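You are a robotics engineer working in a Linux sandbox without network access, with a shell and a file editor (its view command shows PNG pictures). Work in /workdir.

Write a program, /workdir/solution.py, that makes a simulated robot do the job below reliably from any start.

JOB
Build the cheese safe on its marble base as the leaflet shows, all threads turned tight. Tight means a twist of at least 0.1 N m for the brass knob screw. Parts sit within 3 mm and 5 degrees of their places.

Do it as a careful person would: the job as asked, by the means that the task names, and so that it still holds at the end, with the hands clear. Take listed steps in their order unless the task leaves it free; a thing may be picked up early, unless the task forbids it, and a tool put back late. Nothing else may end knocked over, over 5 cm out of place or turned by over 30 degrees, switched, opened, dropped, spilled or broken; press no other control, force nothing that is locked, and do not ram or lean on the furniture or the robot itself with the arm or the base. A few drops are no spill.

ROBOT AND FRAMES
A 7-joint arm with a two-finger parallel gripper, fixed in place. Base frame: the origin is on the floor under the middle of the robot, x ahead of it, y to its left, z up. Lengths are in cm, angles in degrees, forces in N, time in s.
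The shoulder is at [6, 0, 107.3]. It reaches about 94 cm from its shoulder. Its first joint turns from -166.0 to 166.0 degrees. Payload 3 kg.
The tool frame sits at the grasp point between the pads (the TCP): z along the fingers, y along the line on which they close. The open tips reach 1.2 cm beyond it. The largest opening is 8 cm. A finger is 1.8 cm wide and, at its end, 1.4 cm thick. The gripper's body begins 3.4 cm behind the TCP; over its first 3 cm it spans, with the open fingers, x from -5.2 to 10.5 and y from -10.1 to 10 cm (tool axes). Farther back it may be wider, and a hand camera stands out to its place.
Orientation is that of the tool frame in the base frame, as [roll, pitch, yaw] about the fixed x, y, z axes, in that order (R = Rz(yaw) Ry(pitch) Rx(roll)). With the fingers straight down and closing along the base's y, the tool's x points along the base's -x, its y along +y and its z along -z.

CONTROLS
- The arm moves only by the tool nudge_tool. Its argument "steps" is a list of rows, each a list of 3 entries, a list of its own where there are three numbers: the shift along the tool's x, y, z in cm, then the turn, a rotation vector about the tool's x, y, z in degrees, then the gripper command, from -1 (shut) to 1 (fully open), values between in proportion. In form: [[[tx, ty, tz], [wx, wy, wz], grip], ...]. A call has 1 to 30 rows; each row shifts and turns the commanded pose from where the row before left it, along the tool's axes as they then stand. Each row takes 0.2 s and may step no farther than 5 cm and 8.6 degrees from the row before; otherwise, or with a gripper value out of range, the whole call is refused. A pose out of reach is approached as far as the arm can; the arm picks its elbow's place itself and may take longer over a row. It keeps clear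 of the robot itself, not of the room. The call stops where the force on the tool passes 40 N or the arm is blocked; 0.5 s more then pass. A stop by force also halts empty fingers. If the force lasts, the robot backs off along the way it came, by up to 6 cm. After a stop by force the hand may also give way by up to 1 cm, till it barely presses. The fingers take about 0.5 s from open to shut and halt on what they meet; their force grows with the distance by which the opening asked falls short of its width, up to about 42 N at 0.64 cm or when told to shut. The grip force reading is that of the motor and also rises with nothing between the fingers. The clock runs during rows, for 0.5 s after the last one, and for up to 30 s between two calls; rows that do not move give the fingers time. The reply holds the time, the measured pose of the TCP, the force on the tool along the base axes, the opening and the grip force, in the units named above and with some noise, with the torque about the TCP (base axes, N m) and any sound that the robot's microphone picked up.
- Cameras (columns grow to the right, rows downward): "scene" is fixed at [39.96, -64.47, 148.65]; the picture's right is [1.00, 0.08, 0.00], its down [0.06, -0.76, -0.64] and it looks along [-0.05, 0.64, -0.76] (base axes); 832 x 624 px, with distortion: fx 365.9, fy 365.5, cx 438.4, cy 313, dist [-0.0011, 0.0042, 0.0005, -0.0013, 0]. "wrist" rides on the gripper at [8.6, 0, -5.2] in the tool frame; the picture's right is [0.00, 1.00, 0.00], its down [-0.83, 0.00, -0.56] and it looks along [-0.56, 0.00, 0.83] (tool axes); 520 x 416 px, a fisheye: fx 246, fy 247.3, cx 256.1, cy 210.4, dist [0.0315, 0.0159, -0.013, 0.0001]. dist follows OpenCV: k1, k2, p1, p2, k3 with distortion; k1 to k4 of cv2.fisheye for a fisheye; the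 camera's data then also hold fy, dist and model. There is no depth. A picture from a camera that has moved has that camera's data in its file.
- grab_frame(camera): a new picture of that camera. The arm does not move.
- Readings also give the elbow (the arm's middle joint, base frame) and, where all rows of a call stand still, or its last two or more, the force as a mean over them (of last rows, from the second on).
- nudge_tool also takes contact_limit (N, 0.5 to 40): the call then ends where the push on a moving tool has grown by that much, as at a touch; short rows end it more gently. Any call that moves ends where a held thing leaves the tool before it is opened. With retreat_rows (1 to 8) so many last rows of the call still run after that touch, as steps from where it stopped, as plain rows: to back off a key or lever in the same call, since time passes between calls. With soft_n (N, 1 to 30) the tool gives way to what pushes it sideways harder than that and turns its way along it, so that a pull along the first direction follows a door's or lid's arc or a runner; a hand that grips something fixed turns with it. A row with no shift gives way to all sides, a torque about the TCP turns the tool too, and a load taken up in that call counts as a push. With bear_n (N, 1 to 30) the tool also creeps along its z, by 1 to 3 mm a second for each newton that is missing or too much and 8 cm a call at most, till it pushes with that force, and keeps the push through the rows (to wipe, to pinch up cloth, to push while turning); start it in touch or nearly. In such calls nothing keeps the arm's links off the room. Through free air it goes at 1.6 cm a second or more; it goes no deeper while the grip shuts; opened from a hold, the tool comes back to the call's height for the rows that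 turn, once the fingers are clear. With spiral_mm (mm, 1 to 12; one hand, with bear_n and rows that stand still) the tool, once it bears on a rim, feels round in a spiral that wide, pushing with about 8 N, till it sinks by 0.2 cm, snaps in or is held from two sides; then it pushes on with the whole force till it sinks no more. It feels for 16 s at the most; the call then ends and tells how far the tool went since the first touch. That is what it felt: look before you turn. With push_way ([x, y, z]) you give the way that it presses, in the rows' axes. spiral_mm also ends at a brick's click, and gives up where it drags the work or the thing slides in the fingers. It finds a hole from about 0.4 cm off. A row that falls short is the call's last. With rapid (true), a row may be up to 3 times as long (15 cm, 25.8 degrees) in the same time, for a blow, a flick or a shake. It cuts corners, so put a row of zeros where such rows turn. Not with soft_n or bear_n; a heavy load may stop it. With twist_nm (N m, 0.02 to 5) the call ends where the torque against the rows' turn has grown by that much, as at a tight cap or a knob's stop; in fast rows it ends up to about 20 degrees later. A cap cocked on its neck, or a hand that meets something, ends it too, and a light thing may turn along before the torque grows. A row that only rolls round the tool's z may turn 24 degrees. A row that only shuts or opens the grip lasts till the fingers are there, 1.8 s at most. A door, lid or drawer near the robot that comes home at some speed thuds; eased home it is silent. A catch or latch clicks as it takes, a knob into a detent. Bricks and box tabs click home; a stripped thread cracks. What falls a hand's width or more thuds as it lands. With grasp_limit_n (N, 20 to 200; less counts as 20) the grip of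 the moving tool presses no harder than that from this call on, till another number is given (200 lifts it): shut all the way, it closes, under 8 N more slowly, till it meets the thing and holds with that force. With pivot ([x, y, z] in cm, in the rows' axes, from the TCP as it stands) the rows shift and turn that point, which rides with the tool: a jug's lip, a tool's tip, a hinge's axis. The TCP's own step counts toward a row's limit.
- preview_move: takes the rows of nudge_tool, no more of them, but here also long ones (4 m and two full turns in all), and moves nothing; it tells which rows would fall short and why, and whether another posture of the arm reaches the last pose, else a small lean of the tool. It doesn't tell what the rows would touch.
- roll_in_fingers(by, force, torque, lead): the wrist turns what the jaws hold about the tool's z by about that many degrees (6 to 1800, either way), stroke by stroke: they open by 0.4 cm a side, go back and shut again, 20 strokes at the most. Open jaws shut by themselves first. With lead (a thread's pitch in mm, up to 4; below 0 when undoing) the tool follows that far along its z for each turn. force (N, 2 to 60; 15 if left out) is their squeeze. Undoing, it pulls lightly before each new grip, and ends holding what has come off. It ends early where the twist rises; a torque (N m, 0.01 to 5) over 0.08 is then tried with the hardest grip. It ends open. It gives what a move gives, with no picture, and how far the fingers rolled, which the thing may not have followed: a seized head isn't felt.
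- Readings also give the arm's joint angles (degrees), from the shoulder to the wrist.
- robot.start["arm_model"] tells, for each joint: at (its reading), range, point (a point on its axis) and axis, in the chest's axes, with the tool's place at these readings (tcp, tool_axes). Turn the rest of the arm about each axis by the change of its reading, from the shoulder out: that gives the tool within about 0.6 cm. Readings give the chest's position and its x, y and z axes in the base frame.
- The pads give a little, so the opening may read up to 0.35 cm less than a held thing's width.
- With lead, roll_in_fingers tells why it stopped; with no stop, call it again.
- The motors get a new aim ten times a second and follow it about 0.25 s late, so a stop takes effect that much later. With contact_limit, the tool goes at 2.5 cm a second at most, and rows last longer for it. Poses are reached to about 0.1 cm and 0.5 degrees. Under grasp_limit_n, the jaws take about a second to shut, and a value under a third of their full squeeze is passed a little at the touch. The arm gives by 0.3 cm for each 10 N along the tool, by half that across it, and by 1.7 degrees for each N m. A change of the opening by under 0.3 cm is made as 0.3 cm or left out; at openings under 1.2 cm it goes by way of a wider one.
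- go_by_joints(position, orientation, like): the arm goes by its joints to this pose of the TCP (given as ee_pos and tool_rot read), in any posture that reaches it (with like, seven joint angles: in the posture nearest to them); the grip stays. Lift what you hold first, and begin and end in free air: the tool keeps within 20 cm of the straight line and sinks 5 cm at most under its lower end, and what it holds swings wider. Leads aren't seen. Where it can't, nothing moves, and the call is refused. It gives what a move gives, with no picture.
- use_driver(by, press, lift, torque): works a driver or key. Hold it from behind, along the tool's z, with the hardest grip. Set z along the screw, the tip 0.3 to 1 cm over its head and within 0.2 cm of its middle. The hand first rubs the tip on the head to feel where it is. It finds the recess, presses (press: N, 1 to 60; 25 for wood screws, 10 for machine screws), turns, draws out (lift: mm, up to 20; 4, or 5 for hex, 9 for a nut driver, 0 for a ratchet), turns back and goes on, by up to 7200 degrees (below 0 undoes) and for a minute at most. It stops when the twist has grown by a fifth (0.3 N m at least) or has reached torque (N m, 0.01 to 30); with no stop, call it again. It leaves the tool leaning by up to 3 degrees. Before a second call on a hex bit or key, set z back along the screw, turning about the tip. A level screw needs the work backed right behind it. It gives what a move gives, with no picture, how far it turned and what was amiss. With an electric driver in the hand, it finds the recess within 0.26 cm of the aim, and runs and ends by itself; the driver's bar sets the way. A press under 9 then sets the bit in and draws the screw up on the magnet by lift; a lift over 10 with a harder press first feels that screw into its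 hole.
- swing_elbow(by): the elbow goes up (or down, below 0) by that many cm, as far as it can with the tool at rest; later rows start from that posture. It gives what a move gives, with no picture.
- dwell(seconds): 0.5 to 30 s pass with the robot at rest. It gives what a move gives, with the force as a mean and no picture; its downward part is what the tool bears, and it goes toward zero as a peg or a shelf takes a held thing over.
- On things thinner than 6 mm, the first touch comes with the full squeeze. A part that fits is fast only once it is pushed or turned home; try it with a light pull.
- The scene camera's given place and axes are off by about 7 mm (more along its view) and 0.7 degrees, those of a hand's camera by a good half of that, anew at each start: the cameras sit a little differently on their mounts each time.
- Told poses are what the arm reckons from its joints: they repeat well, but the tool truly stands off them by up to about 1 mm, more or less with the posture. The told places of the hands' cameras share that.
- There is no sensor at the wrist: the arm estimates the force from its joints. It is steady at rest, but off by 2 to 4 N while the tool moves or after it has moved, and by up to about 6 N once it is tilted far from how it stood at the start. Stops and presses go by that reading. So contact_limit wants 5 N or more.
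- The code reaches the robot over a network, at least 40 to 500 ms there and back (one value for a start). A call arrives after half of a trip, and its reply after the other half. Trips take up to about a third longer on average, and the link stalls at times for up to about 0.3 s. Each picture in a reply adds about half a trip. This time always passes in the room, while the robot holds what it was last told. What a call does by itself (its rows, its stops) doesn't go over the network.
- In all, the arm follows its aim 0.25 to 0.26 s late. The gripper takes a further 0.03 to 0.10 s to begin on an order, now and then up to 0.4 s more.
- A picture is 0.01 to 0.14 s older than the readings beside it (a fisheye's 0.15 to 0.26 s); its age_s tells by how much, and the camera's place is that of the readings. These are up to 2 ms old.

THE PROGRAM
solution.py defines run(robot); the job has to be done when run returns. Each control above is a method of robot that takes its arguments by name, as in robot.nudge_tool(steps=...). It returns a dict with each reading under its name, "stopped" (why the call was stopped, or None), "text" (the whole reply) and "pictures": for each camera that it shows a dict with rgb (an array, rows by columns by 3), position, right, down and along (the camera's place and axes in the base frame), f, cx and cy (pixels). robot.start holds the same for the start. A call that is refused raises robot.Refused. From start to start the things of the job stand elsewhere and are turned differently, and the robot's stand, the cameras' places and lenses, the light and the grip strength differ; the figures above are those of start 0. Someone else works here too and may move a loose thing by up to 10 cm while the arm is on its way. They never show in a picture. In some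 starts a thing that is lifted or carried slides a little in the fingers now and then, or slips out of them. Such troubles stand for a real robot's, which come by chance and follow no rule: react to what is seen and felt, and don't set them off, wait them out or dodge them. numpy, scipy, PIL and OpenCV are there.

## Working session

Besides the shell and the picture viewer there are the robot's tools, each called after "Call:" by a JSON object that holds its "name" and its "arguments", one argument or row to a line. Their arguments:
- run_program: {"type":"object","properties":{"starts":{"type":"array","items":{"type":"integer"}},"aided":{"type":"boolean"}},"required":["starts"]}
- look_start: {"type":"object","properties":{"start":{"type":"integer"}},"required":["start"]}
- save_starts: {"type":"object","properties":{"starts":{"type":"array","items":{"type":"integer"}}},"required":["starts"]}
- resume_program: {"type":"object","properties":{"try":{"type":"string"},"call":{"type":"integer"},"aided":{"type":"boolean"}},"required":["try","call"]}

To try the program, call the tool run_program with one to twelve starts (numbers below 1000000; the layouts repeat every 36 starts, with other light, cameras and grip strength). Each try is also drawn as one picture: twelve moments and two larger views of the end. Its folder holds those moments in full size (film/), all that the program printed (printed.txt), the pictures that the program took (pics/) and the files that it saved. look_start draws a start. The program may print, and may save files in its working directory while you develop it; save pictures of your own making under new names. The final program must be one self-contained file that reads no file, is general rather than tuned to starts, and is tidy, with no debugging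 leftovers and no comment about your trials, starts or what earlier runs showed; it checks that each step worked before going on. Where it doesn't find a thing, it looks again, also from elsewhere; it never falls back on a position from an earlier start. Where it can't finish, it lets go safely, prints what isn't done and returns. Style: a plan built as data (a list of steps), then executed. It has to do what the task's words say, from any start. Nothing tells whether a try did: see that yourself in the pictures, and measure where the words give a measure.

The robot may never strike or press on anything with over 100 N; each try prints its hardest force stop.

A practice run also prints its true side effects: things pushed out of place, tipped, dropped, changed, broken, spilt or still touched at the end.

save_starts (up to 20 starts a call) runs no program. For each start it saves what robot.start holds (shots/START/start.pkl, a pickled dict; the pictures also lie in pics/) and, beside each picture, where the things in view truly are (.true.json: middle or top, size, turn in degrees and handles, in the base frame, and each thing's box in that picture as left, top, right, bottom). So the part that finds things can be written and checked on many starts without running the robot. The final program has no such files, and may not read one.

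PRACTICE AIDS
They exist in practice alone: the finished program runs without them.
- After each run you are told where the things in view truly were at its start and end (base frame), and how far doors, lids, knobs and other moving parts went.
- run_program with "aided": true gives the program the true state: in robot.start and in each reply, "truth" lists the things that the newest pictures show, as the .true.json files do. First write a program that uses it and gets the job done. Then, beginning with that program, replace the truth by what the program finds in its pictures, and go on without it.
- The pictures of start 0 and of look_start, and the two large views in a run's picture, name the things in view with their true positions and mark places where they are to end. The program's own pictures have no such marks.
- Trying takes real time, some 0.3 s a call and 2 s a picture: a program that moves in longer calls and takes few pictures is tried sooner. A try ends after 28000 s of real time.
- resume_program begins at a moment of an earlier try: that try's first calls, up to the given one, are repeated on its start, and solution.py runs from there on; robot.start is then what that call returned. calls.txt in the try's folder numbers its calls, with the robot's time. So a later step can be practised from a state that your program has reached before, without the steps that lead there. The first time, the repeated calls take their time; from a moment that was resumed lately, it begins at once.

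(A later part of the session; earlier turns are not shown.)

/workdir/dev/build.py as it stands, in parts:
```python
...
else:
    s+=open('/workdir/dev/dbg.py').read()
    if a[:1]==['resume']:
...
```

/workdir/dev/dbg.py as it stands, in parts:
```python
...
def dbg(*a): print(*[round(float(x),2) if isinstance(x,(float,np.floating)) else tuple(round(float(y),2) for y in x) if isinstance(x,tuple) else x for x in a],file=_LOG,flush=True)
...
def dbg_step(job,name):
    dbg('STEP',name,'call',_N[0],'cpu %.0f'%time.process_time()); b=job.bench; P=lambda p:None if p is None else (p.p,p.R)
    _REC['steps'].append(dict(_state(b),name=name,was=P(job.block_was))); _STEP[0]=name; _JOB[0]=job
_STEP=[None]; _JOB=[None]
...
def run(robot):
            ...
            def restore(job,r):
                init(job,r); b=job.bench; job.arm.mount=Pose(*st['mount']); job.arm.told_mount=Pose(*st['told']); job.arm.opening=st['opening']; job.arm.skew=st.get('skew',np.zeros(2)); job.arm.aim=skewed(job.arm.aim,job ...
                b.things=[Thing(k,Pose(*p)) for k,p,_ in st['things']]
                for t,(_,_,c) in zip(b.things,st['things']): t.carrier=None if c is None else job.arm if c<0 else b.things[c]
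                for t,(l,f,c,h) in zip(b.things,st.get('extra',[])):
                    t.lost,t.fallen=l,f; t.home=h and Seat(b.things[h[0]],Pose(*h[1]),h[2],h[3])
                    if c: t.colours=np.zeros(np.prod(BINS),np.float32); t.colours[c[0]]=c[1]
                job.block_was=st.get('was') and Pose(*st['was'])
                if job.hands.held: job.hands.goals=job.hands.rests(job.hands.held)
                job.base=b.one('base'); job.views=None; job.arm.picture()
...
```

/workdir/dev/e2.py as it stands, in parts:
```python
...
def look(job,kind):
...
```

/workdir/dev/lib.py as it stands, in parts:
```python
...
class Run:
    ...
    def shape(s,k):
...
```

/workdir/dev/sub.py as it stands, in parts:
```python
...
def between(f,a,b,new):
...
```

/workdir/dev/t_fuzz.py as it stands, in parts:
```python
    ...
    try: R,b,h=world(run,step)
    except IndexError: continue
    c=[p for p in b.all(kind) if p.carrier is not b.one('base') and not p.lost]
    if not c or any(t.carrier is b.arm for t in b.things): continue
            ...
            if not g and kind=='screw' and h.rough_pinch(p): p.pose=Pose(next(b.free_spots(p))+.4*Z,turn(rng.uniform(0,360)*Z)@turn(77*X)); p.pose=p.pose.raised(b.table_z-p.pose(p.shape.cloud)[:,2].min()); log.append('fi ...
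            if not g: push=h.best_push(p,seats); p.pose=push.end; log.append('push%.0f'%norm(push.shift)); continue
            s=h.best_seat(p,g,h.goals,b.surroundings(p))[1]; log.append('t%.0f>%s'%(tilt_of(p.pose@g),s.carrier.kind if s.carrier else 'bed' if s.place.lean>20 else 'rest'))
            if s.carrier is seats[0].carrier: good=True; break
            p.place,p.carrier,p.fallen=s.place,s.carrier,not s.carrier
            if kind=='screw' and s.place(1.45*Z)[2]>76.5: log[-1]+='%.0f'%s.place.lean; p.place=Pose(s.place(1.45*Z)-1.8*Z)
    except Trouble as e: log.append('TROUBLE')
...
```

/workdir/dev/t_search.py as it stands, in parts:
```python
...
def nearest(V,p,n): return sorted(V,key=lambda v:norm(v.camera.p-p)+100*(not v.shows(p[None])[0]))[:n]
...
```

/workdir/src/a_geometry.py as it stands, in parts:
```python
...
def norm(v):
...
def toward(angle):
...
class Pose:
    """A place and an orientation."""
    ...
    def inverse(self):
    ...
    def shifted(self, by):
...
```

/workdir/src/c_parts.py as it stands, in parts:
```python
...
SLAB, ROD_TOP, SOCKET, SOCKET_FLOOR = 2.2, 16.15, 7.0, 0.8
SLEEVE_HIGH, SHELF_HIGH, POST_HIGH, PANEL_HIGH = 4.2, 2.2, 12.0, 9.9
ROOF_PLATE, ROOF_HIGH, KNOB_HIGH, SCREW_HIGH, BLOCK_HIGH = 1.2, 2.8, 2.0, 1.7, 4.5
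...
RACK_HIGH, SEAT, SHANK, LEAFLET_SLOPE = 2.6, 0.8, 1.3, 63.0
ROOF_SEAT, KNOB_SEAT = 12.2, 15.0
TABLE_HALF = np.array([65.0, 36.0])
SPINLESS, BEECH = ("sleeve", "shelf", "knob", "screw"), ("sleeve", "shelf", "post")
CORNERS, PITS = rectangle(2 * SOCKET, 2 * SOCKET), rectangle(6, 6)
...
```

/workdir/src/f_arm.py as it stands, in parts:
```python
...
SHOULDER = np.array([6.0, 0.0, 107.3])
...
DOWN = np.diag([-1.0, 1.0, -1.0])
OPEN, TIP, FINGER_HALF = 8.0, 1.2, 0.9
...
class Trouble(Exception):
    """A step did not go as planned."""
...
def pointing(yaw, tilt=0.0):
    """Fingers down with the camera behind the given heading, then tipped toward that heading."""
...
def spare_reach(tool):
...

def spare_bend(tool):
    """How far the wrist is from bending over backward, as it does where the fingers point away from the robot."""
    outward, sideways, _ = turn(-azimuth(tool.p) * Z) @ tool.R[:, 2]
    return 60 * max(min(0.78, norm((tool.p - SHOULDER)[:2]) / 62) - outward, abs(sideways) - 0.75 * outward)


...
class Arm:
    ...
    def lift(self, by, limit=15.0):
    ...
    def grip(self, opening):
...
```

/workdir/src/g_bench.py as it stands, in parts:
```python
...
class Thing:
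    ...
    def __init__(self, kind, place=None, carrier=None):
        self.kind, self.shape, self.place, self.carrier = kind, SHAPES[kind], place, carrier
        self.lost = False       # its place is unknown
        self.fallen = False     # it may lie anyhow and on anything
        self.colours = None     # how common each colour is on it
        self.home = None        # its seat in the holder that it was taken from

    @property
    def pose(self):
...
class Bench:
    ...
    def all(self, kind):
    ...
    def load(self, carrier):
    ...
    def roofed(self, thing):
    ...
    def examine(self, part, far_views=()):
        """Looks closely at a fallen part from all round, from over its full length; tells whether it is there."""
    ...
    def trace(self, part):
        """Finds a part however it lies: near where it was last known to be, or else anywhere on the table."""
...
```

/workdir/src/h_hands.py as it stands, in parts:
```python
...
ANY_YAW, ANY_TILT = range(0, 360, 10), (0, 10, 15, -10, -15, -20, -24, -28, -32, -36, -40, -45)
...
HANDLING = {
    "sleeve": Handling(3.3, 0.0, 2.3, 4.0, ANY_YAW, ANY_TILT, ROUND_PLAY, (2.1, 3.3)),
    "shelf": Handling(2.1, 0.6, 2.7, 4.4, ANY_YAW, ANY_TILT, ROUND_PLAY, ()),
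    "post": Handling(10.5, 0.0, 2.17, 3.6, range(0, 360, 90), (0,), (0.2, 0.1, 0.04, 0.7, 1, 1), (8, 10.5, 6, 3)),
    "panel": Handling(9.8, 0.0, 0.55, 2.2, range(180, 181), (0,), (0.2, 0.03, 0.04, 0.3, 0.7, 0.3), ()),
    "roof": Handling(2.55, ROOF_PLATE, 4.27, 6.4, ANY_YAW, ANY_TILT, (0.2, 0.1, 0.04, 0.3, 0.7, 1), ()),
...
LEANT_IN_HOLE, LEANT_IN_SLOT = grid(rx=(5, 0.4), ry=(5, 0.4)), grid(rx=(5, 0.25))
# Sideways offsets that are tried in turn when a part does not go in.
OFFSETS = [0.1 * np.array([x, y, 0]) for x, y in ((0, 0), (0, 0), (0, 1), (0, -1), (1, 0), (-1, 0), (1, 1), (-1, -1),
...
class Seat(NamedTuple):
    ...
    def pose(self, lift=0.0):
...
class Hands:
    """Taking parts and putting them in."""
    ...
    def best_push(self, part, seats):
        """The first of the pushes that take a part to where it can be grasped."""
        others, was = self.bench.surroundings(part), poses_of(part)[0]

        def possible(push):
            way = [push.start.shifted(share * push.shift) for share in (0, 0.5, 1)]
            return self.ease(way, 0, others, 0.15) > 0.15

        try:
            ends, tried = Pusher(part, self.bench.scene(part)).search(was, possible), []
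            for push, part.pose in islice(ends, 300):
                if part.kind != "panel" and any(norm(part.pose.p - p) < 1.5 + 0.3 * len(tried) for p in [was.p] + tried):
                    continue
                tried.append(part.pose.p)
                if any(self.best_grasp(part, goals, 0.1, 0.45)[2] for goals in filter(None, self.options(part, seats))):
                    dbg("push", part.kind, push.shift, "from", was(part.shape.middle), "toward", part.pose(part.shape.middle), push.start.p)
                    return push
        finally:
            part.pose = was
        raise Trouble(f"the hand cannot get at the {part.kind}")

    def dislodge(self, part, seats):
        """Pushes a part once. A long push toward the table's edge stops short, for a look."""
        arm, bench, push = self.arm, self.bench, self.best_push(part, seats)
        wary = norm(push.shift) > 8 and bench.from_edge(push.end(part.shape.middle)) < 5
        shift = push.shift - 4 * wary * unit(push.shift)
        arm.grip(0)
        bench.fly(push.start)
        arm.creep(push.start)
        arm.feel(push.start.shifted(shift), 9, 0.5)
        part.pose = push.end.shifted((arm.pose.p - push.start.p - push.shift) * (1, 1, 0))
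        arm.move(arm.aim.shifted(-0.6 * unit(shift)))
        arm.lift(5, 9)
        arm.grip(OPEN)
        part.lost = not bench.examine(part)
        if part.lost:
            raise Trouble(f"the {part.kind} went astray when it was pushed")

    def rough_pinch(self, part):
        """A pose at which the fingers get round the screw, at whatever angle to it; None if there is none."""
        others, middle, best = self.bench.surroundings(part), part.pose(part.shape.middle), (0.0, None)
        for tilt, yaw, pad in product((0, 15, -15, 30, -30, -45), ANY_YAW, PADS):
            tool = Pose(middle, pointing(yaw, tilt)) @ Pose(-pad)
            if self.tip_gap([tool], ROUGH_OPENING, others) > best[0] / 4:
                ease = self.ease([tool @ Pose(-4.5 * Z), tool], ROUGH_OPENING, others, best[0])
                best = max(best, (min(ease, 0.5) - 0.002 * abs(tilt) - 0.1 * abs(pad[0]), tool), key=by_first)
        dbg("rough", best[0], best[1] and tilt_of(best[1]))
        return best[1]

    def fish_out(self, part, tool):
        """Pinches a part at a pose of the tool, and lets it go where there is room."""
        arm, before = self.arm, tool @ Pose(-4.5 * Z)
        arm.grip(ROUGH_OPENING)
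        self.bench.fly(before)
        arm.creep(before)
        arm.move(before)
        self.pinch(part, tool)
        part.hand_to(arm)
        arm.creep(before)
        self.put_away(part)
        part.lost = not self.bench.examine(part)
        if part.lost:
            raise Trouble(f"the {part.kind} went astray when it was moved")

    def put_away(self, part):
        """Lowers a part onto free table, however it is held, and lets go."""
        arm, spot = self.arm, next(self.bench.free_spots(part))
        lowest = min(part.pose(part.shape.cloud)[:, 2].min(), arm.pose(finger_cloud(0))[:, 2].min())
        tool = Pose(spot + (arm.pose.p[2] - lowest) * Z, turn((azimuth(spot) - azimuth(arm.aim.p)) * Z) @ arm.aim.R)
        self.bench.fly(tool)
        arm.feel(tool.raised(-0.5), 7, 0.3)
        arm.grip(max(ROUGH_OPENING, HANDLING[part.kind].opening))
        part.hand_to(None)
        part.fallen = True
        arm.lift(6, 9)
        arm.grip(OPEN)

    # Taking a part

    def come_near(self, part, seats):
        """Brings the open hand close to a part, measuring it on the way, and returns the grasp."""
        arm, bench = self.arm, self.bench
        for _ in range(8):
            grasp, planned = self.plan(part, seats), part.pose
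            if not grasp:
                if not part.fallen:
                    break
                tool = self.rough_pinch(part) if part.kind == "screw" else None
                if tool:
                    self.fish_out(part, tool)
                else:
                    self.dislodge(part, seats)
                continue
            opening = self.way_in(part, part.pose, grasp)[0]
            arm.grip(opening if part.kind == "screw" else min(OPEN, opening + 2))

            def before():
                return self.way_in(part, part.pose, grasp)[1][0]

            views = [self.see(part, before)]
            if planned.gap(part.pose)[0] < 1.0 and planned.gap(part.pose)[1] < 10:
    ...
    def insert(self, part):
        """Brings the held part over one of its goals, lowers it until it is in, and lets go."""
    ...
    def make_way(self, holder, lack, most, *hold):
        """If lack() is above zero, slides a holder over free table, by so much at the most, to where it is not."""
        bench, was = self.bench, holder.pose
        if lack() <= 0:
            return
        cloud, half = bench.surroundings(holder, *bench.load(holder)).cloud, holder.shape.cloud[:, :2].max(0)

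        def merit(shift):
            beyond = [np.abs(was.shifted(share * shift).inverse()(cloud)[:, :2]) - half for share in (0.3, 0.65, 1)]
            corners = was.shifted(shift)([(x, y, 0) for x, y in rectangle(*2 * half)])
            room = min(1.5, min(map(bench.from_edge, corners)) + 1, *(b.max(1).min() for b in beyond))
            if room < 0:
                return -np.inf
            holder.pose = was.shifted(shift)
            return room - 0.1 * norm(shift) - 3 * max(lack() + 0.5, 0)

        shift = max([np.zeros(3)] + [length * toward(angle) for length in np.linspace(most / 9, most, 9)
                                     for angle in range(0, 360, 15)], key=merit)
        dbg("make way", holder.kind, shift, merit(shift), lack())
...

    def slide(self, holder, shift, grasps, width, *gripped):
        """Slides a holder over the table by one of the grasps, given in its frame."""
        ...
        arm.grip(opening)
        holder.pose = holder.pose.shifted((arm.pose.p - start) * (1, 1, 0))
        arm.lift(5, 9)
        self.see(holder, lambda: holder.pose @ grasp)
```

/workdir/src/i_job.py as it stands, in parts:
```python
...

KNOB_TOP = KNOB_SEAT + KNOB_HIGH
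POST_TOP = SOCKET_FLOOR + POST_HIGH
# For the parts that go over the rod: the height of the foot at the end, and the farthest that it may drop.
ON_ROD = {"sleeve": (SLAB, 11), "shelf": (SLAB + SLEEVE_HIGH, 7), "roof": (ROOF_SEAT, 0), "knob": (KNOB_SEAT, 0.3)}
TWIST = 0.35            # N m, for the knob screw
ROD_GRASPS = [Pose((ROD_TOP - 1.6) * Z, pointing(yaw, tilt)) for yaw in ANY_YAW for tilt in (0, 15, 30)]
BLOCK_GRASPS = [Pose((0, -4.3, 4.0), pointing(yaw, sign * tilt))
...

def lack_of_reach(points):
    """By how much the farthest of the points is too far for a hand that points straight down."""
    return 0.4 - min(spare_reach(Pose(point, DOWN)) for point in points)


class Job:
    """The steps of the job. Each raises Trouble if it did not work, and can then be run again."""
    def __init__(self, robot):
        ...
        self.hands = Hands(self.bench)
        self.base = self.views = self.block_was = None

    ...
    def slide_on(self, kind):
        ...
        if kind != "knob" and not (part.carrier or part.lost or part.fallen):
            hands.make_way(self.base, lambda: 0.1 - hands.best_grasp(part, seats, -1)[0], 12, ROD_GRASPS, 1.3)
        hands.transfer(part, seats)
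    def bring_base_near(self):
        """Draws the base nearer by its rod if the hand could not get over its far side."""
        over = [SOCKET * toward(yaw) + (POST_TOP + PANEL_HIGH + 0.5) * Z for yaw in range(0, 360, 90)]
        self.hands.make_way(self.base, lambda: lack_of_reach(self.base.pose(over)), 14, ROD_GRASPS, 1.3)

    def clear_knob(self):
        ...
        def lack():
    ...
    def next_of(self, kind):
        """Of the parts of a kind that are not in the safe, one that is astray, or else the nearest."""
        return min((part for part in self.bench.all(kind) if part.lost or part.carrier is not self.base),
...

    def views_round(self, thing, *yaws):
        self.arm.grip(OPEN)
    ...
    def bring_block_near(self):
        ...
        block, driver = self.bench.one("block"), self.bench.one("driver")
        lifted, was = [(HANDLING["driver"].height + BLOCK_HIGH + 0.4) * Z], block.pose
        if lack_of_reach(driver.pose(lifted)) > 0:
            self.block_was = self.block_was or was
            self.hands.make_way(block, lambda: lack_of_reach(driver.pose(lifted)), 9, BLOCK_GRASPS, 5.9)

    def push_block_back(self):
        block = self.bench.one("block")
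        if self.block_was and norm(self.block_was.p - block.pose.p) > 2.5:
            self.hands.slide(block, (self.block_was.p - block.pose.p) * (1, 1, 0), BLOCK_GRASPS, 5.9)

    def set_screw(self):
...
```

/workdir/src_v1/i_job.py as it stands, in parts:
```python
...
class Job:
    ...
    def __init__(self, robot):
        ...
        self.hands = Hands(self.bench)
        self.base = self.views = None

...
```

```bash
cd /workdir; cat > /tmp/ed.py <<'E'
import sys; sys.path.insert(0,'dev'); from sub import *
between('i_j','ROD_GRASPS = ','class Job:','\n\n')
sub('i_j','''KNOB_TOP = KNOB_SEAT + KNOB_HIGH
POST_TOP = SOCKET_FLOOR + POST_HIGH
''','')
sub('c_p','''ROOF_SEAT, KNOB_SEAT = 12.2, 15.0
''','''ROOF_SEAT, KNOB_SEAT = 12.2, 15.0
KNOB_TOP, POST_TOP = KNOB_SEAT + KNOB_HIGH, SOCKET_FLOOR + POST_HIGH
''')
sub('f_a','''def spare_bend(tool):''','''def lack_of_reach(points):
    """By how much the farthest of the points is too far for a hand that points straight down."""
    return 0.4 - min(spare_reach(Pose(point, DOWN)) for point in points)


def spare_bend(tool):''')
sub('h_h','''# Sideways offsets that''','''# Where the hand holds a panel over the posts, in the base's frame.
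OVER_SIDES = [SOCKET * toward(yaw) + (POST_TOP + PANEL_HIGH + 0.5) * Z for yaw in range(0, 360, 90)]
# The grasps by which a thing can be slid over the table, and the width that the fingers read.
BY_ROD = [Pose((ROD_TOP - 1.6) * Z, pointing(yaw, tilt)) for yaw in ANY_YAW for tilt in (0, 15, 30)], 1.3
BY_HUB = [Pose((ROOF_SEAT + HANDLING["roof"].height) * Z, pointing(yaw)) for yaw in ANY_YAW], HANDLING["roof"].width
BY_BLOCK = [Pose((0, -4.3, 4.0), pointing(yaw, sign * tilt))
            for yaw, sign in ((90, 1), (-90, -1)) for tilt in range(0, 46, 5)], 5.9
# Sideways offsets that''')
for a,b in (('ROD_GRASPS, 1.3','*BY_ROD'),('BLOCK_GRASPS, 5.9','*BY_BLOCK')):
    s=open('src/i_job.py').read(); open('src/i_job.py','w').write(s.replace(a,b))
sub('i_j','''        over = [SOCKET * toward(yaw) + (POST_TOP + PANEL_HIGH + 0.5) * Z for yaw in range(0, 360, 90)]
        self.hands.make_way(self.base, lambda: lack_of_reach(self.base.pose(over)), 14, *BY_ROD)
''','''        self.hands.make_way(self.base, lambda: lack_of_reach(self.base.pose(OVER_SIDES)), 14, *BY_ROD)
''')
sub('h_h','''        """The first of the pushes that take a part to where it can be grasped."""''','''        """The first of the pushes that take a part to where it can be grasped; None if there are none."""''')
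sub('h_h','''            part.pose = was
        raise Trouble(f"the hand cannot get at the {part.kind}")

    def dislodge(self, part, seats):
        """Pushes a part once. A long push toward the table's edge stops short, for a look."""
        arm, bench, push = self.arm, self.bench, self.best_push(part, seats)
''','''            part.pose = was
        return None

    def dislodge(self, part, seats):
        """Does one thing toward getting at a fallen part, and looks where it then lies."""
        if part.kind == "screw" and (tool := self.rough_pinch(part)):
            self.fish_out(part, tool)
        elif push := self.best_push(part, seats):
            self.shove(part, push)
        else:
            self.give_room(part)
        self.arm.grip(OPEN)
        part.lost = not self.bench.examine(part)
        if part.lost:
            raise Trouble(f"the {part.kind} went astray")

    def shove(self, part, push):
        """Pushes a part once. A long push toward the table's edge stops short, for a look."""
        arm, bench = self.arm, self.bench
''')
sub('h_h','''        arm.lift(5, 9)
        arm.grip(OPEN)
        part.lost = not bench.examine(part)
        if part.lost:
            raise Trouble(f"the {part.kind} went astray when it was pushed")
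''','''        arm.lift(5, 9)

    def give_room(self, part):
        """Slides the safe, or the screwdriver's block if that is nearer, away from a fallen part."""
        base, block, driver = map(self.bench.one, ("base", "block", "driver"))

        def gap(thing):
            cloud = thing.pose.inverse()(part.pose(part.shape.cloud))[:, :2]
            return np.linalg.norm(np.maximum(np.abs(cloud) - thing.shape.cloud[:, :2].max(0), 0), axis=1).mean()

        if gap(block) + 2 < min(gap(base), 14) and driver.carrier is block:
            self.make_way(block, lambda: (14 - gap(block)) / 4 + max(0.0, lack_of_reach(driver.pose(DRIVER_OUT))),
                          9, *BY_BLOCK)
        elif 0.3 < gap(base) < 14:
            self.make_way(base, lambda: (14 - gap(base)) / 4 + max(0.0, lack_of_reach(base.pose(OVER_SIDES))),
                          12, *(BY_HUB if self.bench.roofed(base) else BY_ROD), *self.bench.load(base))
        else:
            raise Trouble(f"the hand cannot get at the {part.kind}")
''')
sub('h_h','''        self.put_away(part)
        part.lost = not self.bench.examine(part)
        if part.lost:
            raise Trouble(f"the {part.kind} went astray when it was moved")
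''','''        self.put_away(part)
''')
sub('h_h','''        arm.lift(6, 9)
        arm.grip(OPEN)

    # Taking''','''        arm.lift(6, 9)

    # Taking''')
between('h_h','''                tool = self.rough_pinch(part) if''','                continue\n','                self.dislodge(part, seats)\n')
sub('h_h','''# The grasps by which a thing''','''DRIVER_OUT = [(HANDLING["driver"].height + BLOCK_HIGH + 0.4) * Z]     # the same for the lifted screwdriver, in its own
# The grasps by which a thing''')
between('i_j','''        lifted, was = [(HANDLING''','''    def push_block_back''','''        self.hands.make_way(block, lambda: lack_of_reach(driver.pose(DRIVER_OUT)), 9, *BY_BLOCK)

''')
sub('i_j','''        if self.block_was and norm(self.block_was.p - block.pose.p) > 2.5:
            self.hands.slide(block, (self.block_was.p - block.pose.p) * (1, 1, 0), *BY_BLOCK)
''','''        if norm(block.slid) > 2.5:
            self.hands.slide(block, -block.slid, *BY_BLOCK)
''')
sub('i_j','self.base = self.views = self.block_was = None','self.base = self.views = None')
sub('g_b','''        self.home = None        # its seat in the holder that it was taken from
''','''        self.home = None        # its seat in the holder that it was taken from
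        self.slid = np.zeros(3)     # how far the hand has slid it
''')
sub('h_h','''        holder.pose = holder.pose.shifted((arm.pose.p - start) * (1, 1, 0))
''','''        moved = (arm.pose.p - start) * (1, 1, 0)
        holder.pose, holder.slid = holder.pose.shifted(moved), holder.slid + moved
''')
s=open('dev/dbg.py').read()
s=s.replace(",was=P(job.block_was)","").replace("                job.block_was=st.get('was') and Pose(*st['was'])\n","")
open('dev/dbg.py','w').write(s)
s=open('dev/t_fuzz.py').read()
s=s.replace("push=h.best_push(p,seats); p.pose=push.end; log.append('push%.0f'%norm(push.shift)); continue","""
                push=h.best_push(p,seats)
                if push: p.pose=push.end; log.append('push%.0f'%norm(push.shift))
                else: h.give_room(p)
                continue""").replace("W={};","""def _slide(self,holder,shift,*a): holder.pose=holder.pose.shifted(shift); log.append('%s%.0f'%(holder.kind,norm(shift)))
Hands.slide=_slide
W={};""")
open('dev/t_fuzz.py','w').write(s)
E
python3 /tmp/ed.py; sed -n 1,14p src/i_job.py
(timeout 570 python3 dev/t_fuzz.py screw 16 1 -w -v > /tmp/f1 2>&1 &  timeout 570 python3 dev/t_fuzz.py screw 16 2 -w -v > /tmp/f2 2>&1; wait); cat /tmp/f1 /tmp/f2 | grep "FAIL\|'base[0-9]\|block\|Error\|ok [0-9]" | cut -c1-150
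```

```text
# --------------------------------------------------------------------------------------- job

# For the parts that go over the rod: the height of the foot at the end, and the farthest that it may drop.
ON_ROD = {"sleeve": (SLAB, 11), "shelf": (SLAB + SLEEVE_HIGH, 7), "roof": (ROOF_SEAT, 0), "knob": (KNOB_SEAT, 0.3)}
TWIST = 0.35            # N m, for the knob screw


class Job:
    """The steps of the job. Each raises Trouble if it did not work, and can then be run again."""

    def __init__(self, robot):
        self.robot, self.arm = robot, Arm(robot)
        self.bench = Bench(self.arm)
ok   0 052_start16 run the screw [54.5 30.4 74.4] lean 77 r 57 ['base9', 't2>bed75', 't10>base'] 6s
ok   0 052_start15 run the screw [53.1 35.4 74.9] lean 180 r 59 ['base12', 't15>bed', 't2>bed90', 't10>base'] 56s
ok   0 052_start14 run the screw [48.9 60.2 74.8] lean 180 r 74 ['base12', 't30>bed90', 't10>base'] 36s
ok   0 052_start18 run the screw [60.1 35.4 74.4] lean 77 r 65 ['base12', 'fish', 't23>bed75', 't10>base'] 14s
ok   0 051_start20 run the screw [65.1 34.4 74.5] lean 77 r 68 ['block9', 't13>bed55', 't10>base'] 8s
FAIL 0 052_start15 run the screw [71.1 31.5 74.5] lean 77 r 72 ['block9', 'block5', 'TROUBLE'] 15s
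screw ok 15 of 16 pushes [16]
ok   0 052_start22 run the screw [57.6 25.1 74.4] lean 77 r 57 ['base7', 't2>bed75', 't10>base'] 8s
ok   0 052_start15 run the screw [68.8 28.8 74.5] lean 77 r 69 ['block9', 'fish', 't2>bed35', 't10>base'] 14s
ok   0 052_start22 run the screw [34.9 43.4 74.4] lean 77 r 52 ['base8', 'fish', 't2>bed55', 't10>base'] 12s
ok   0 052_start14 run the screw [49.6 50.2 74.4] lean 77 r 67 ['base12', 't2>bed35', 't10>base'] 7s
ok   0 052_start15 run the screw [52.1 35.6 74.5] lean 77 r 58 ['base12', 't2>bed35', 't10>base'] 9s
ok   0 051_start20 run the screw [73.  30.  74.5] lean 77 r 73 ['block9', 'block8', 't7>bed55', 't10>base'] 15s
ok   0 052_start14 run the screw [39.7 42.2 74.8] lean 180 r 54 ['base12', 't30>bed90', 't10>base'] 30s
ok   0 052_start18 run the screw [61.  36.8 74.4] lean 77 r 66 ['base12', 'fish', 't23>bed75', 't10>base'] 11s
ok   0 052_start13 run the screw [58.9 32.6 74.4] lean 77 r 62 ['base8', 'fish', 't2>bed35', 't10>base'] 13s
screw ok 16 of 16 pushes [16]
```

```bash
cd /workdir; (timeout 570 python3 dev/t_fuzz.py panel 30 3 -v > /tmp/f1 2>&1 &  timeout 570 python3 dev/t_fuzz.py knob 30 4 -v > /tmp/f2 2>&1; wait); wc -l /tmp/f1 /tmp/f2; cat /tmp/f1 /tmp/f2 | grep "FAIL\|'base[0-9]\|block\|Error\|ok [0-9]" | cut -c1-170
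```

```text
  31 /tmp/f1
  31 /tmp/f2
  62 total
ok   0 052_start18 slide in panel 1 [55.1 22.3 74.3] lean 90 r 54 ['base8', 'push7', 't90>base'] 3s
ok   0 052_start16 slide in panel 4 [58.  34.9 76.9] lean 90 r 63 ['base11', 't90>base'] 3s
ok   0 025_start9 slide in panel 1 [62.5 22.1 76.9] lean 90 r 61 ['base7', 't90>base'] 1s
FAIL 0 025_start5 slide in panel 2 [62.8 30.8 76.9] lean 90 r 65 ['block7', 'base4', 'TROUBLE'] 6s
ok   1 025_start9 slide in panel 3 [61.3 25.8 76.9] lean 90 r 61 ['base12', 't90>base'] 4s
ok   1 052_start18 slide in panel 2 [68.2 27.5 76.9] lean 90 r 68 ['block5', 'push2', 't90>base'] 3s
FAIL 1 052_start16 slide in panel 3 [61.1 33.  76.9] lean 90 r 64 ['base7', 'push1', 'TROUBLE'] 5s
FAIL 2 052_start22 slide in panel 2 [66.6 35.3 76.9] lean 90 r 70 ['base4', 'TROUBLE'] 1s
ok   3 025_start4 slide in panel 1 [58.4 30.4 74.3] lean 90 r 61 ['base5', 'block6', 'push10', 'push9', 't90>base'] 6s
FAIL 3 025_start6 slide in panel 1 [29.  25.7 74.3] lean 90 r 34 ['base8', 'push5', 'TROUBLE'] 29s
FAIL 4 052_start16 slide in panel 2 [59.9 37.1 76.9] lean 90 r 65 ['base11', 'TROUBLE'] 2s
panel ok 25 of 30 pushes [18 10  1  1]
ok   0 052_start18 put on the knob [78.6 14.2 75. ] lean 180 r 74 ['block9', 't45>bed', 't53>base'] 43s
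ok   0 025_start0 put on the knob [47.  -7.2 75.6] lean 90 r 42 ['base11', 't50>base'] 19s
ok   0 025_start2 put on the knob [61.2 51.7 75.7] lean 90 r 76 ['base12', 't20>base'] 5s
knob ok 30 of 30 pushes [28  2]
```

View /workdir/view/fuzz_panel.png

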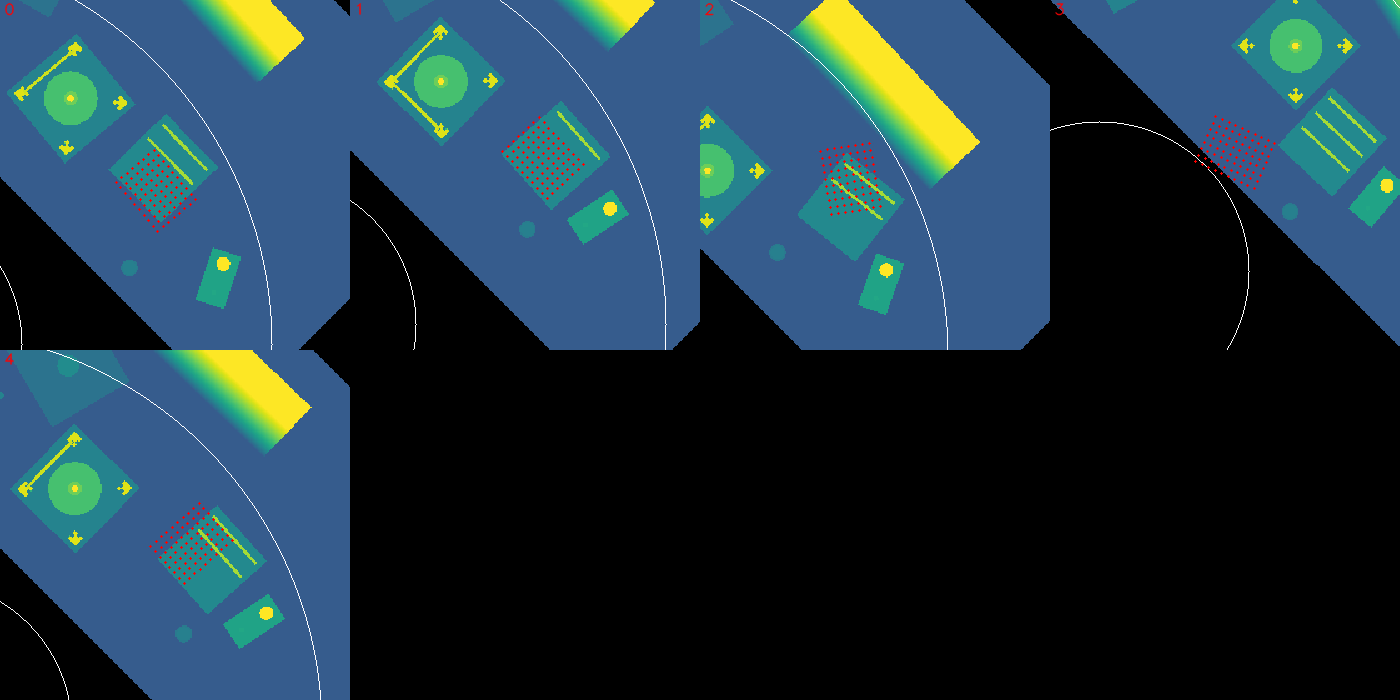

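```bash
cd /workdir; cat > /tmp/ed.py <<'E'
import sys; sys.path.insert(0,'dev'); from sub import *
sub('g_b','''        self.colours = None ''','''        self.hemmed_in = False  # the hand could not get at it
        self.colours = None ''')
sub('h_h','''        else:
            raise Trouble(f"the hand cannot get at the {part.kind}")
''','''        else:
            part.hemmed_in = True
            raise Trouble(f"the hand cannot get at the {part.kind}")
''')
between('i_j','''        """Of the parts of a kind''','''    def views_round''','''        """Of the parts of a kind that are not in the safe, one that is astray but not hemmed in, or the nearest."""
        return min((part for part in self.bench.all(kind) if part.lost or part.carrier is not self.base),
                   key=lambda part: (part.hemmed_in, isinstance(part.carrier, Thing) and not part.lost,
                                     norm(part.pose.p - SHOULDER)))

''')
sub('h_h','''        holder.pose = was
        if not shift.any():
            raise Trouble(f"there is no room to slide the {holder.kind}")
        self.slide(holder, shift, *hold)
''','''        holder.pose = was
        if shift.any():
            self.slide(holder, shift, *hold)
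        return shift.any()
''')
sub('h_h','''        if lack() <= 0:
            return
''','''        if lack() <= 0:
            return False
''')
sub('h_h','''to where it is not."""
''','''to where it is not.

        Tells whether it was slid.
        """
''')
between('h_h','''        if gap(block) + 2 <''','''    def rough_pinch''','''        def away(thing, needed, most, *hold):
            return 0.3 < gap(thing) < 14 and self.make_way(
                thing, lambda: (14 - gap(thing)) / 4 + max(0.0, lack_of_reach(needed())), most, *hold)

        if not (gap(block) + 2 < gap(base) and driver.carrier is block and
                away(block, lambda: driver.pose(DRIVER_OUT), 9, *BY_BLOCK) or
                away(base, lambda: base.pose(OVER_SIDES), 12, *(BY_HUB if self.bench.roofed(base) else BY_ROD),
                     *self.bench.load(base))):
            part.hemmed_in = True
            raise Trouble(f"the hand cannot get at the {part.kind}")

''')
E
python3 /tmp/ed.py; python3 dev/build.py resume 053_start18 'run the screw into the knob' dev/e10.py
```

```text
resume runs/053_start18 call 360
```

Call:
{"name": "resume_program", "arguments": {
  "try": "runs/053_start18",
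  "call": 360,
  "aided": true
}}

```text
start 18: the program ran to its end; ended at 2301 s after 489 calls; force stops 0; side effects: none; picture: runs/056_start18/film.png
truly, at the start (base frame, cm): marble base middle [51.4, 43.0, 82.1], turned -44.0 degrees; beech spacer sleeve middle [48.5, 20.7, 76.1], turned -142.0 degrees; round cheese shelf middle [30.8, 50.2, 75.1], turned 37.0 degrees; grooved post middle [16.1, 61.6, 80.8], turned -30.0 degrees; grooved post middle [21.3, 58.6, 80.8], turned -30.0 degrees; grooved post middle [24.3, 63.8, 80.8], turned -30.0 degrees; grooved post middle [19.1, 66.8, 80.8], turned -30.0 degrees; gauze panel middle [64.8, 27.5, 79.7], turned -36.0 degrees; gauze panel middle [67.1, 30.7, 79.7], turned -36.0 degrees; gauze panel middle [69.5, 33.9, 79.7], turned -36.0 degrees; gauze panel middle [71.9, 37.2, 79.7], turned -36.0 degrees; green safe roof middle [40.7, 71.4, 75.4], turned -52.0 degrees; white china knob middle [81.7, 21.5, 75.0], turned -25.0 degrees; cross screwdriver middle [69.5, 12.8, 84.8], turned -136.0 degrees; screwdriver holder middle [67.7, 10.7, 76.2], turned -41.0 degrees
truly, at the end (base frame, cm): marble base middle [43.6, 50.6, 82.1], turned -44.0 degrees; grooved post middle [33.7, 50.4, 80.8], turned -44.0 degrees; grooved post middle [43.5, 60.5, 80.8], turned -134.0 degrees; gauze panel middle [38.7, 55.4, 81.1], turned 46.0 degrees; green safe roof middle [43.6, 50.6, 87.6], turned -44.0 degrees; white china knob middle [43.6, 50.6, 90.0], turned -99.0 degrees; brass knob screw middle [65.7, 8.4, 78.0], turned 92.0 degrees; cross screwdriver middle [69.6, 12.8, 84.8], turned -135.0 degrees; screwdriver holder middle [67.7, 10.7, 76.2], turned -41.0 degrees; panel holder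 middle [68.3, 32.3, 75.3], turned -36.0 degrees
cycle 0: forced
cycle 1: forced
cycle 2: forced
cycle 3: forced
The cheese safe is built.
```

```bash
cd /workdir; cat > dev/ev.sh <<'E'
#!/bin/bash
# events of a run
grep -v '^  \. \|^   view\|^   fit\|^elbow\|^TRUTH .* \[\]$' runs/$1/trace.txt | awk '/^guess/{n++; if(n>1) next; sub(/\) \(.*/,""); } !/^guess/{n=0} {print}' | cut -c1-${2:-110}
E
dev/ev.sh 056_start18
```

```text
STEP run the screw into the knob call 362 cpu 1
STEP cycle 0 call 362 cpu 1
grasp screw yaw -50.0 tilt 10.0 (0.38, 10.0, 0.0) [0.   0.   2.76] to block 0.0
width screw 0.9
FORCED DROP [56.66 24.9  88.79]
TROUBLE cycle 0 forced
TRACE screw [56.66 24.9  74.32]
guess screw (0.71, 0.67) 286 [62.22 25.75 74.36] 71.13 (0.47, 0.46, 0.42, 0.57, 0.67
TRUTH screw [([62.2, 25.8, 74.4], 84.0, 77)]
rough 0.21 0.0
guess screw (0.52, 0.72) 191 [78.7   0.21 74.44] 76.43 (0.43, 0.7, 0.47, 0.72, 0.71, 0.7
TRUTH screw [([78.8, 0.2, 74.4], 59.0, 77)]
grasp screw yaw -0.0 tilt 90.0 (0.82, 13.57, 76.43) [0.92 0.   2.07] to None 0.0
width screw 0.97
down screw [0. 0. 0.] 0.2 0.06
guess screw (0.35, 0.82) 60 [62.57 28.95 76.17] 0.28 (0.55, 0.45, 0.82, 0.37, 0.57, 0.65
TRUTH screw [([62.5, 29.0, 76.1], 1.0, 0)]
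grasp screw yaw -170.0 tilt 10.0 (0.44, 9.77, 0.28) [0.   0.   2.76] to block 0.0
width screw 0.9
down screw [0. 0. 0.] 0.5 -0.02
STEP cycle 1 call 515 cpu 56
grasp screw yaw -170.0 tilt 10.0 (0.38, 10.0, 0.0) [0.   0.   2.76] to block 0.0
width screw 0.9
FORCED DROP [50.93 32.7  90.3 ]
TROUBLE cycle 1 forced
TRACE screw [50.93 32.7  74.32]
TRUTH screw [([50.0, 33.2, 87.8], 49.0, 77)]
guess screw (0.76, 0.67) 246 [49.98 33.23 87.84] 75.22 (0.51, 0.67, 0.64, 0.69, 0.64
TRUTH screw [([50.0, 33.2, 87.8], 49.0, 77)]
grasp screw yaw -0.0 tilt 70.0 (0.76, 3.48, 73.48) [0.86 0.   1.76] to None 0.0
width screw 0.97
down screw [0. 0. 0.] 0.3 0.05
guess screw (0.41, 0.68) 60 [65.33 26.91 76.17] 0.03 (0.46, 0.44, 0.68, 0.68, 0.61, 0.38
TRUTH screw [([65.3, 27.0, 76.1], 51.0, 0)]
grasp screw yaw -20.0 tilt 10.0 (0.44, 10.01, 0.03) [0.   0.   2.76] to block 0.0
width screw 0.9
down screw [0. 0. 0.] 0.3 -0.08
STEP cycle 2 call 620 cpu 111
grasp screw yaw -20.0 tilt 10.0 (0.38, 10.0, 0.0) [0.   0.   2.76] to block 0.0
width screw 0.9
FORCED DROP [58.78 17.1  77.11]
TROUBLE cycle 2 forced
TRACE screw [58.78 17.1  74.32]
guess screw (0.75, 0.71) 241 [58.91 17.03 74.82] 0.22 (0.72, 0.42, 0.71, 0.66, 0.66
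TRUTH screw [([58.9, 17.1, 74.8], -121.0, 0)]
grasp screw yaw -80.0 tilt 10.0 (0.36, 10.75, 1.79) [0.   0.   2.36] to block 0.0
width screw 0.97
down screw [0. 0. 0.] 0.5 -0.05
STEP cycle 3 call 691 cpu 146
grasp screw yaw -80.0 tilt 10.0 (0.38, 10.0, 0.0) [0.   0.   2.76] to block 0.0
width screw 0.9
FORCED DROP [52.91 28.74 90.47]
TROUBLE cycle 3 forced
TRACE screw [52.91 28.74 74.32]
guess screw (0.7, 0.58) 311 [56.89 29.56 74.41] 77.48 (0.58, 0.58, 0.56, 0.58, 0.57
TRUTH screw [([57.5, 29.4, 74.8], -67.0, 114)]
rough 0.0 None
make way base [-8.49  8.49  0.  ] 0.3 -0.57
slide base [-8.49  8.49  0.  ] 1.0 0.0
MOVED base [51.4 43.  82.1] -> [46.8 47.4 82.1] calls 751 752
MOVED base [46.8 47.4 82.1] -> [43.6 50.6 82.1] calls 752 753
guess screw (0.53, 0.46) 123 [57.52 29.2  74.42] 76.82 (0.47, 0.46, 0.44, 0.51, 0.6, 0.47
grasp screw yaw -0.0 tilt 75.0 (0.59, 1.82, 76.82) [0.73 0.   2.29] to None 0.0
width screw 0.97
down screw [0. 0. 0.] 0.2 -0.02
guess screw (0.4, 0.67) 152 [64.91 32.52 76.96] 79.27 (0.41, 0.56, 0.47, 0.67, 0.47, 0.55
TRUTH screw [([64.9, 32.5, 76.9], -114.0, 83)]
grasp screw yaw -0.0 tilt 85.0 (0.61, 5.73, 79.27) [0.86 0.   2.15] to None 0.0
width screw 0.94
down screw [0. 0. 0.] 0.1 -0.04
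guess screw (0.38, 0.7) 60 [67.53 30.43 76.21] 0.38 (0.45, 0.39, 0.7, 0.56, 0.53, 0.59
TRUTH screw [([67.5, 30.5, 76.1], -144.0, 0)]
grasp screw yaw -80.0 tilt 10.0 (0.44, 9.78, 0.38) [0.   0.   2.76] to block 0.0
width screw 0.94
down screw [0. 0. 0.] 0.4 -0.04
STEP end call 849 cpu 207
END cpu 207
```

```bash
cd /workdir; cat > dev/f1.py <<'E'

CAP[0]=1000; TRIES[0]=9; FORCE={}
_run0=run
def run(robot):
    rng=np.random.default_rng(int(abs(sum(robot.start['pictures']['wrist']['position']))*1e4)+SEED)
    FORCE['panel']=[int(rng.integers(1,5))]; FORCE[str(rng.choice(KINDS))]=[1]; dbg('FORCE',FORCE); _run0(robot)
KINDS=['knob','knob','sleeve','shelf','roof','driver']
E
python3 dev/build.py dev/force.py dev/f1.py; cat dev/sum.py
```

```text
"""sum.py RUN [-v]: anomalies in the traces of a run"""
import glob,sys,re
for d in sorted(glob.glob(f'/workdir/runs/{sys.argv[1]}*')):
    out=[]; step=''; low={}; stuck={}
    for l in open(d+'/trace.txt'):
        l=re.sub(' +',' ',l.strip()); w=l.split(' ')
        if w[0]=='STEP': step=' '.join(w[1:-4]); call=w[-3]
        elif w[0]=='fit' and w[2]=='fallen' or 'stops so far' in l and 'stopped in' not in l: pass
        elif w[0]=='fit':
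            m=re.search(r'fit (\d+) (\w+ )?(\w+) \[.*?\] q([\d.]+) n(\d+) \[(.*?)\]',l); q=float(m[4]); x=[float(a) for a in m[6].split()]
            if not step.startswith(('find','see how')) and (q<.55 or max(map(abs,x[:3]))>.3 or max(map(abs,x[3:]))>1.5): out.append(f'[{step}] fit{m[1]} {m[2] or ""}{m[3]} q{q} n{m[5]} {x} '+(l[l.index(" T "):] if " T " in l else ''))
        elif w[0]=='stuck': stuck[step]=stuck.get(step,0)+1
        elif w[0]=='grasp' and 'none' not in l:
            e=[float(a) for a in re.findall(r'[-\d.]+',l[l.index('('):])][:1]
            if min(e)<.2 or float(w[5])>15: out.append(l)
        elif w[0]=='down':
            if not -.45<float(w[-1])<.2: out.append(f'[{step}] '+l)
        elif w[0]=='.':
            m=re.search(r'\] [\d.]+ (\S.*)',l)
            if m and 'changed by as much' not in m[1] and not re.match('fingers rolled|the twist',m[1]) and '[' not in m[1][:3]: out.append(f'[{step}] call {w[1]}: {m[1][:170]}')
        elif w[0] in('view','width','calibration','END') or (w[0]=='find' and w[1]!='again' and step.startswith('find')): pass
        elif l.startswith('panel top') and abs(float(w[2]))<.15 or l.startswith('screw top') and abs(float(w[2])-.42)<.1: pass
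        else: out.append(f'[{step}] '+l[:170])
    print('==',d.split('/')[-1],'last:',step,call,'stuck',stuck)
    n=40 if '-v' in sys.argv else 8
    for o in (out if len(out)<=n else out[:n//2]+['...']+out[-n//2:]): print('   ',o)
```

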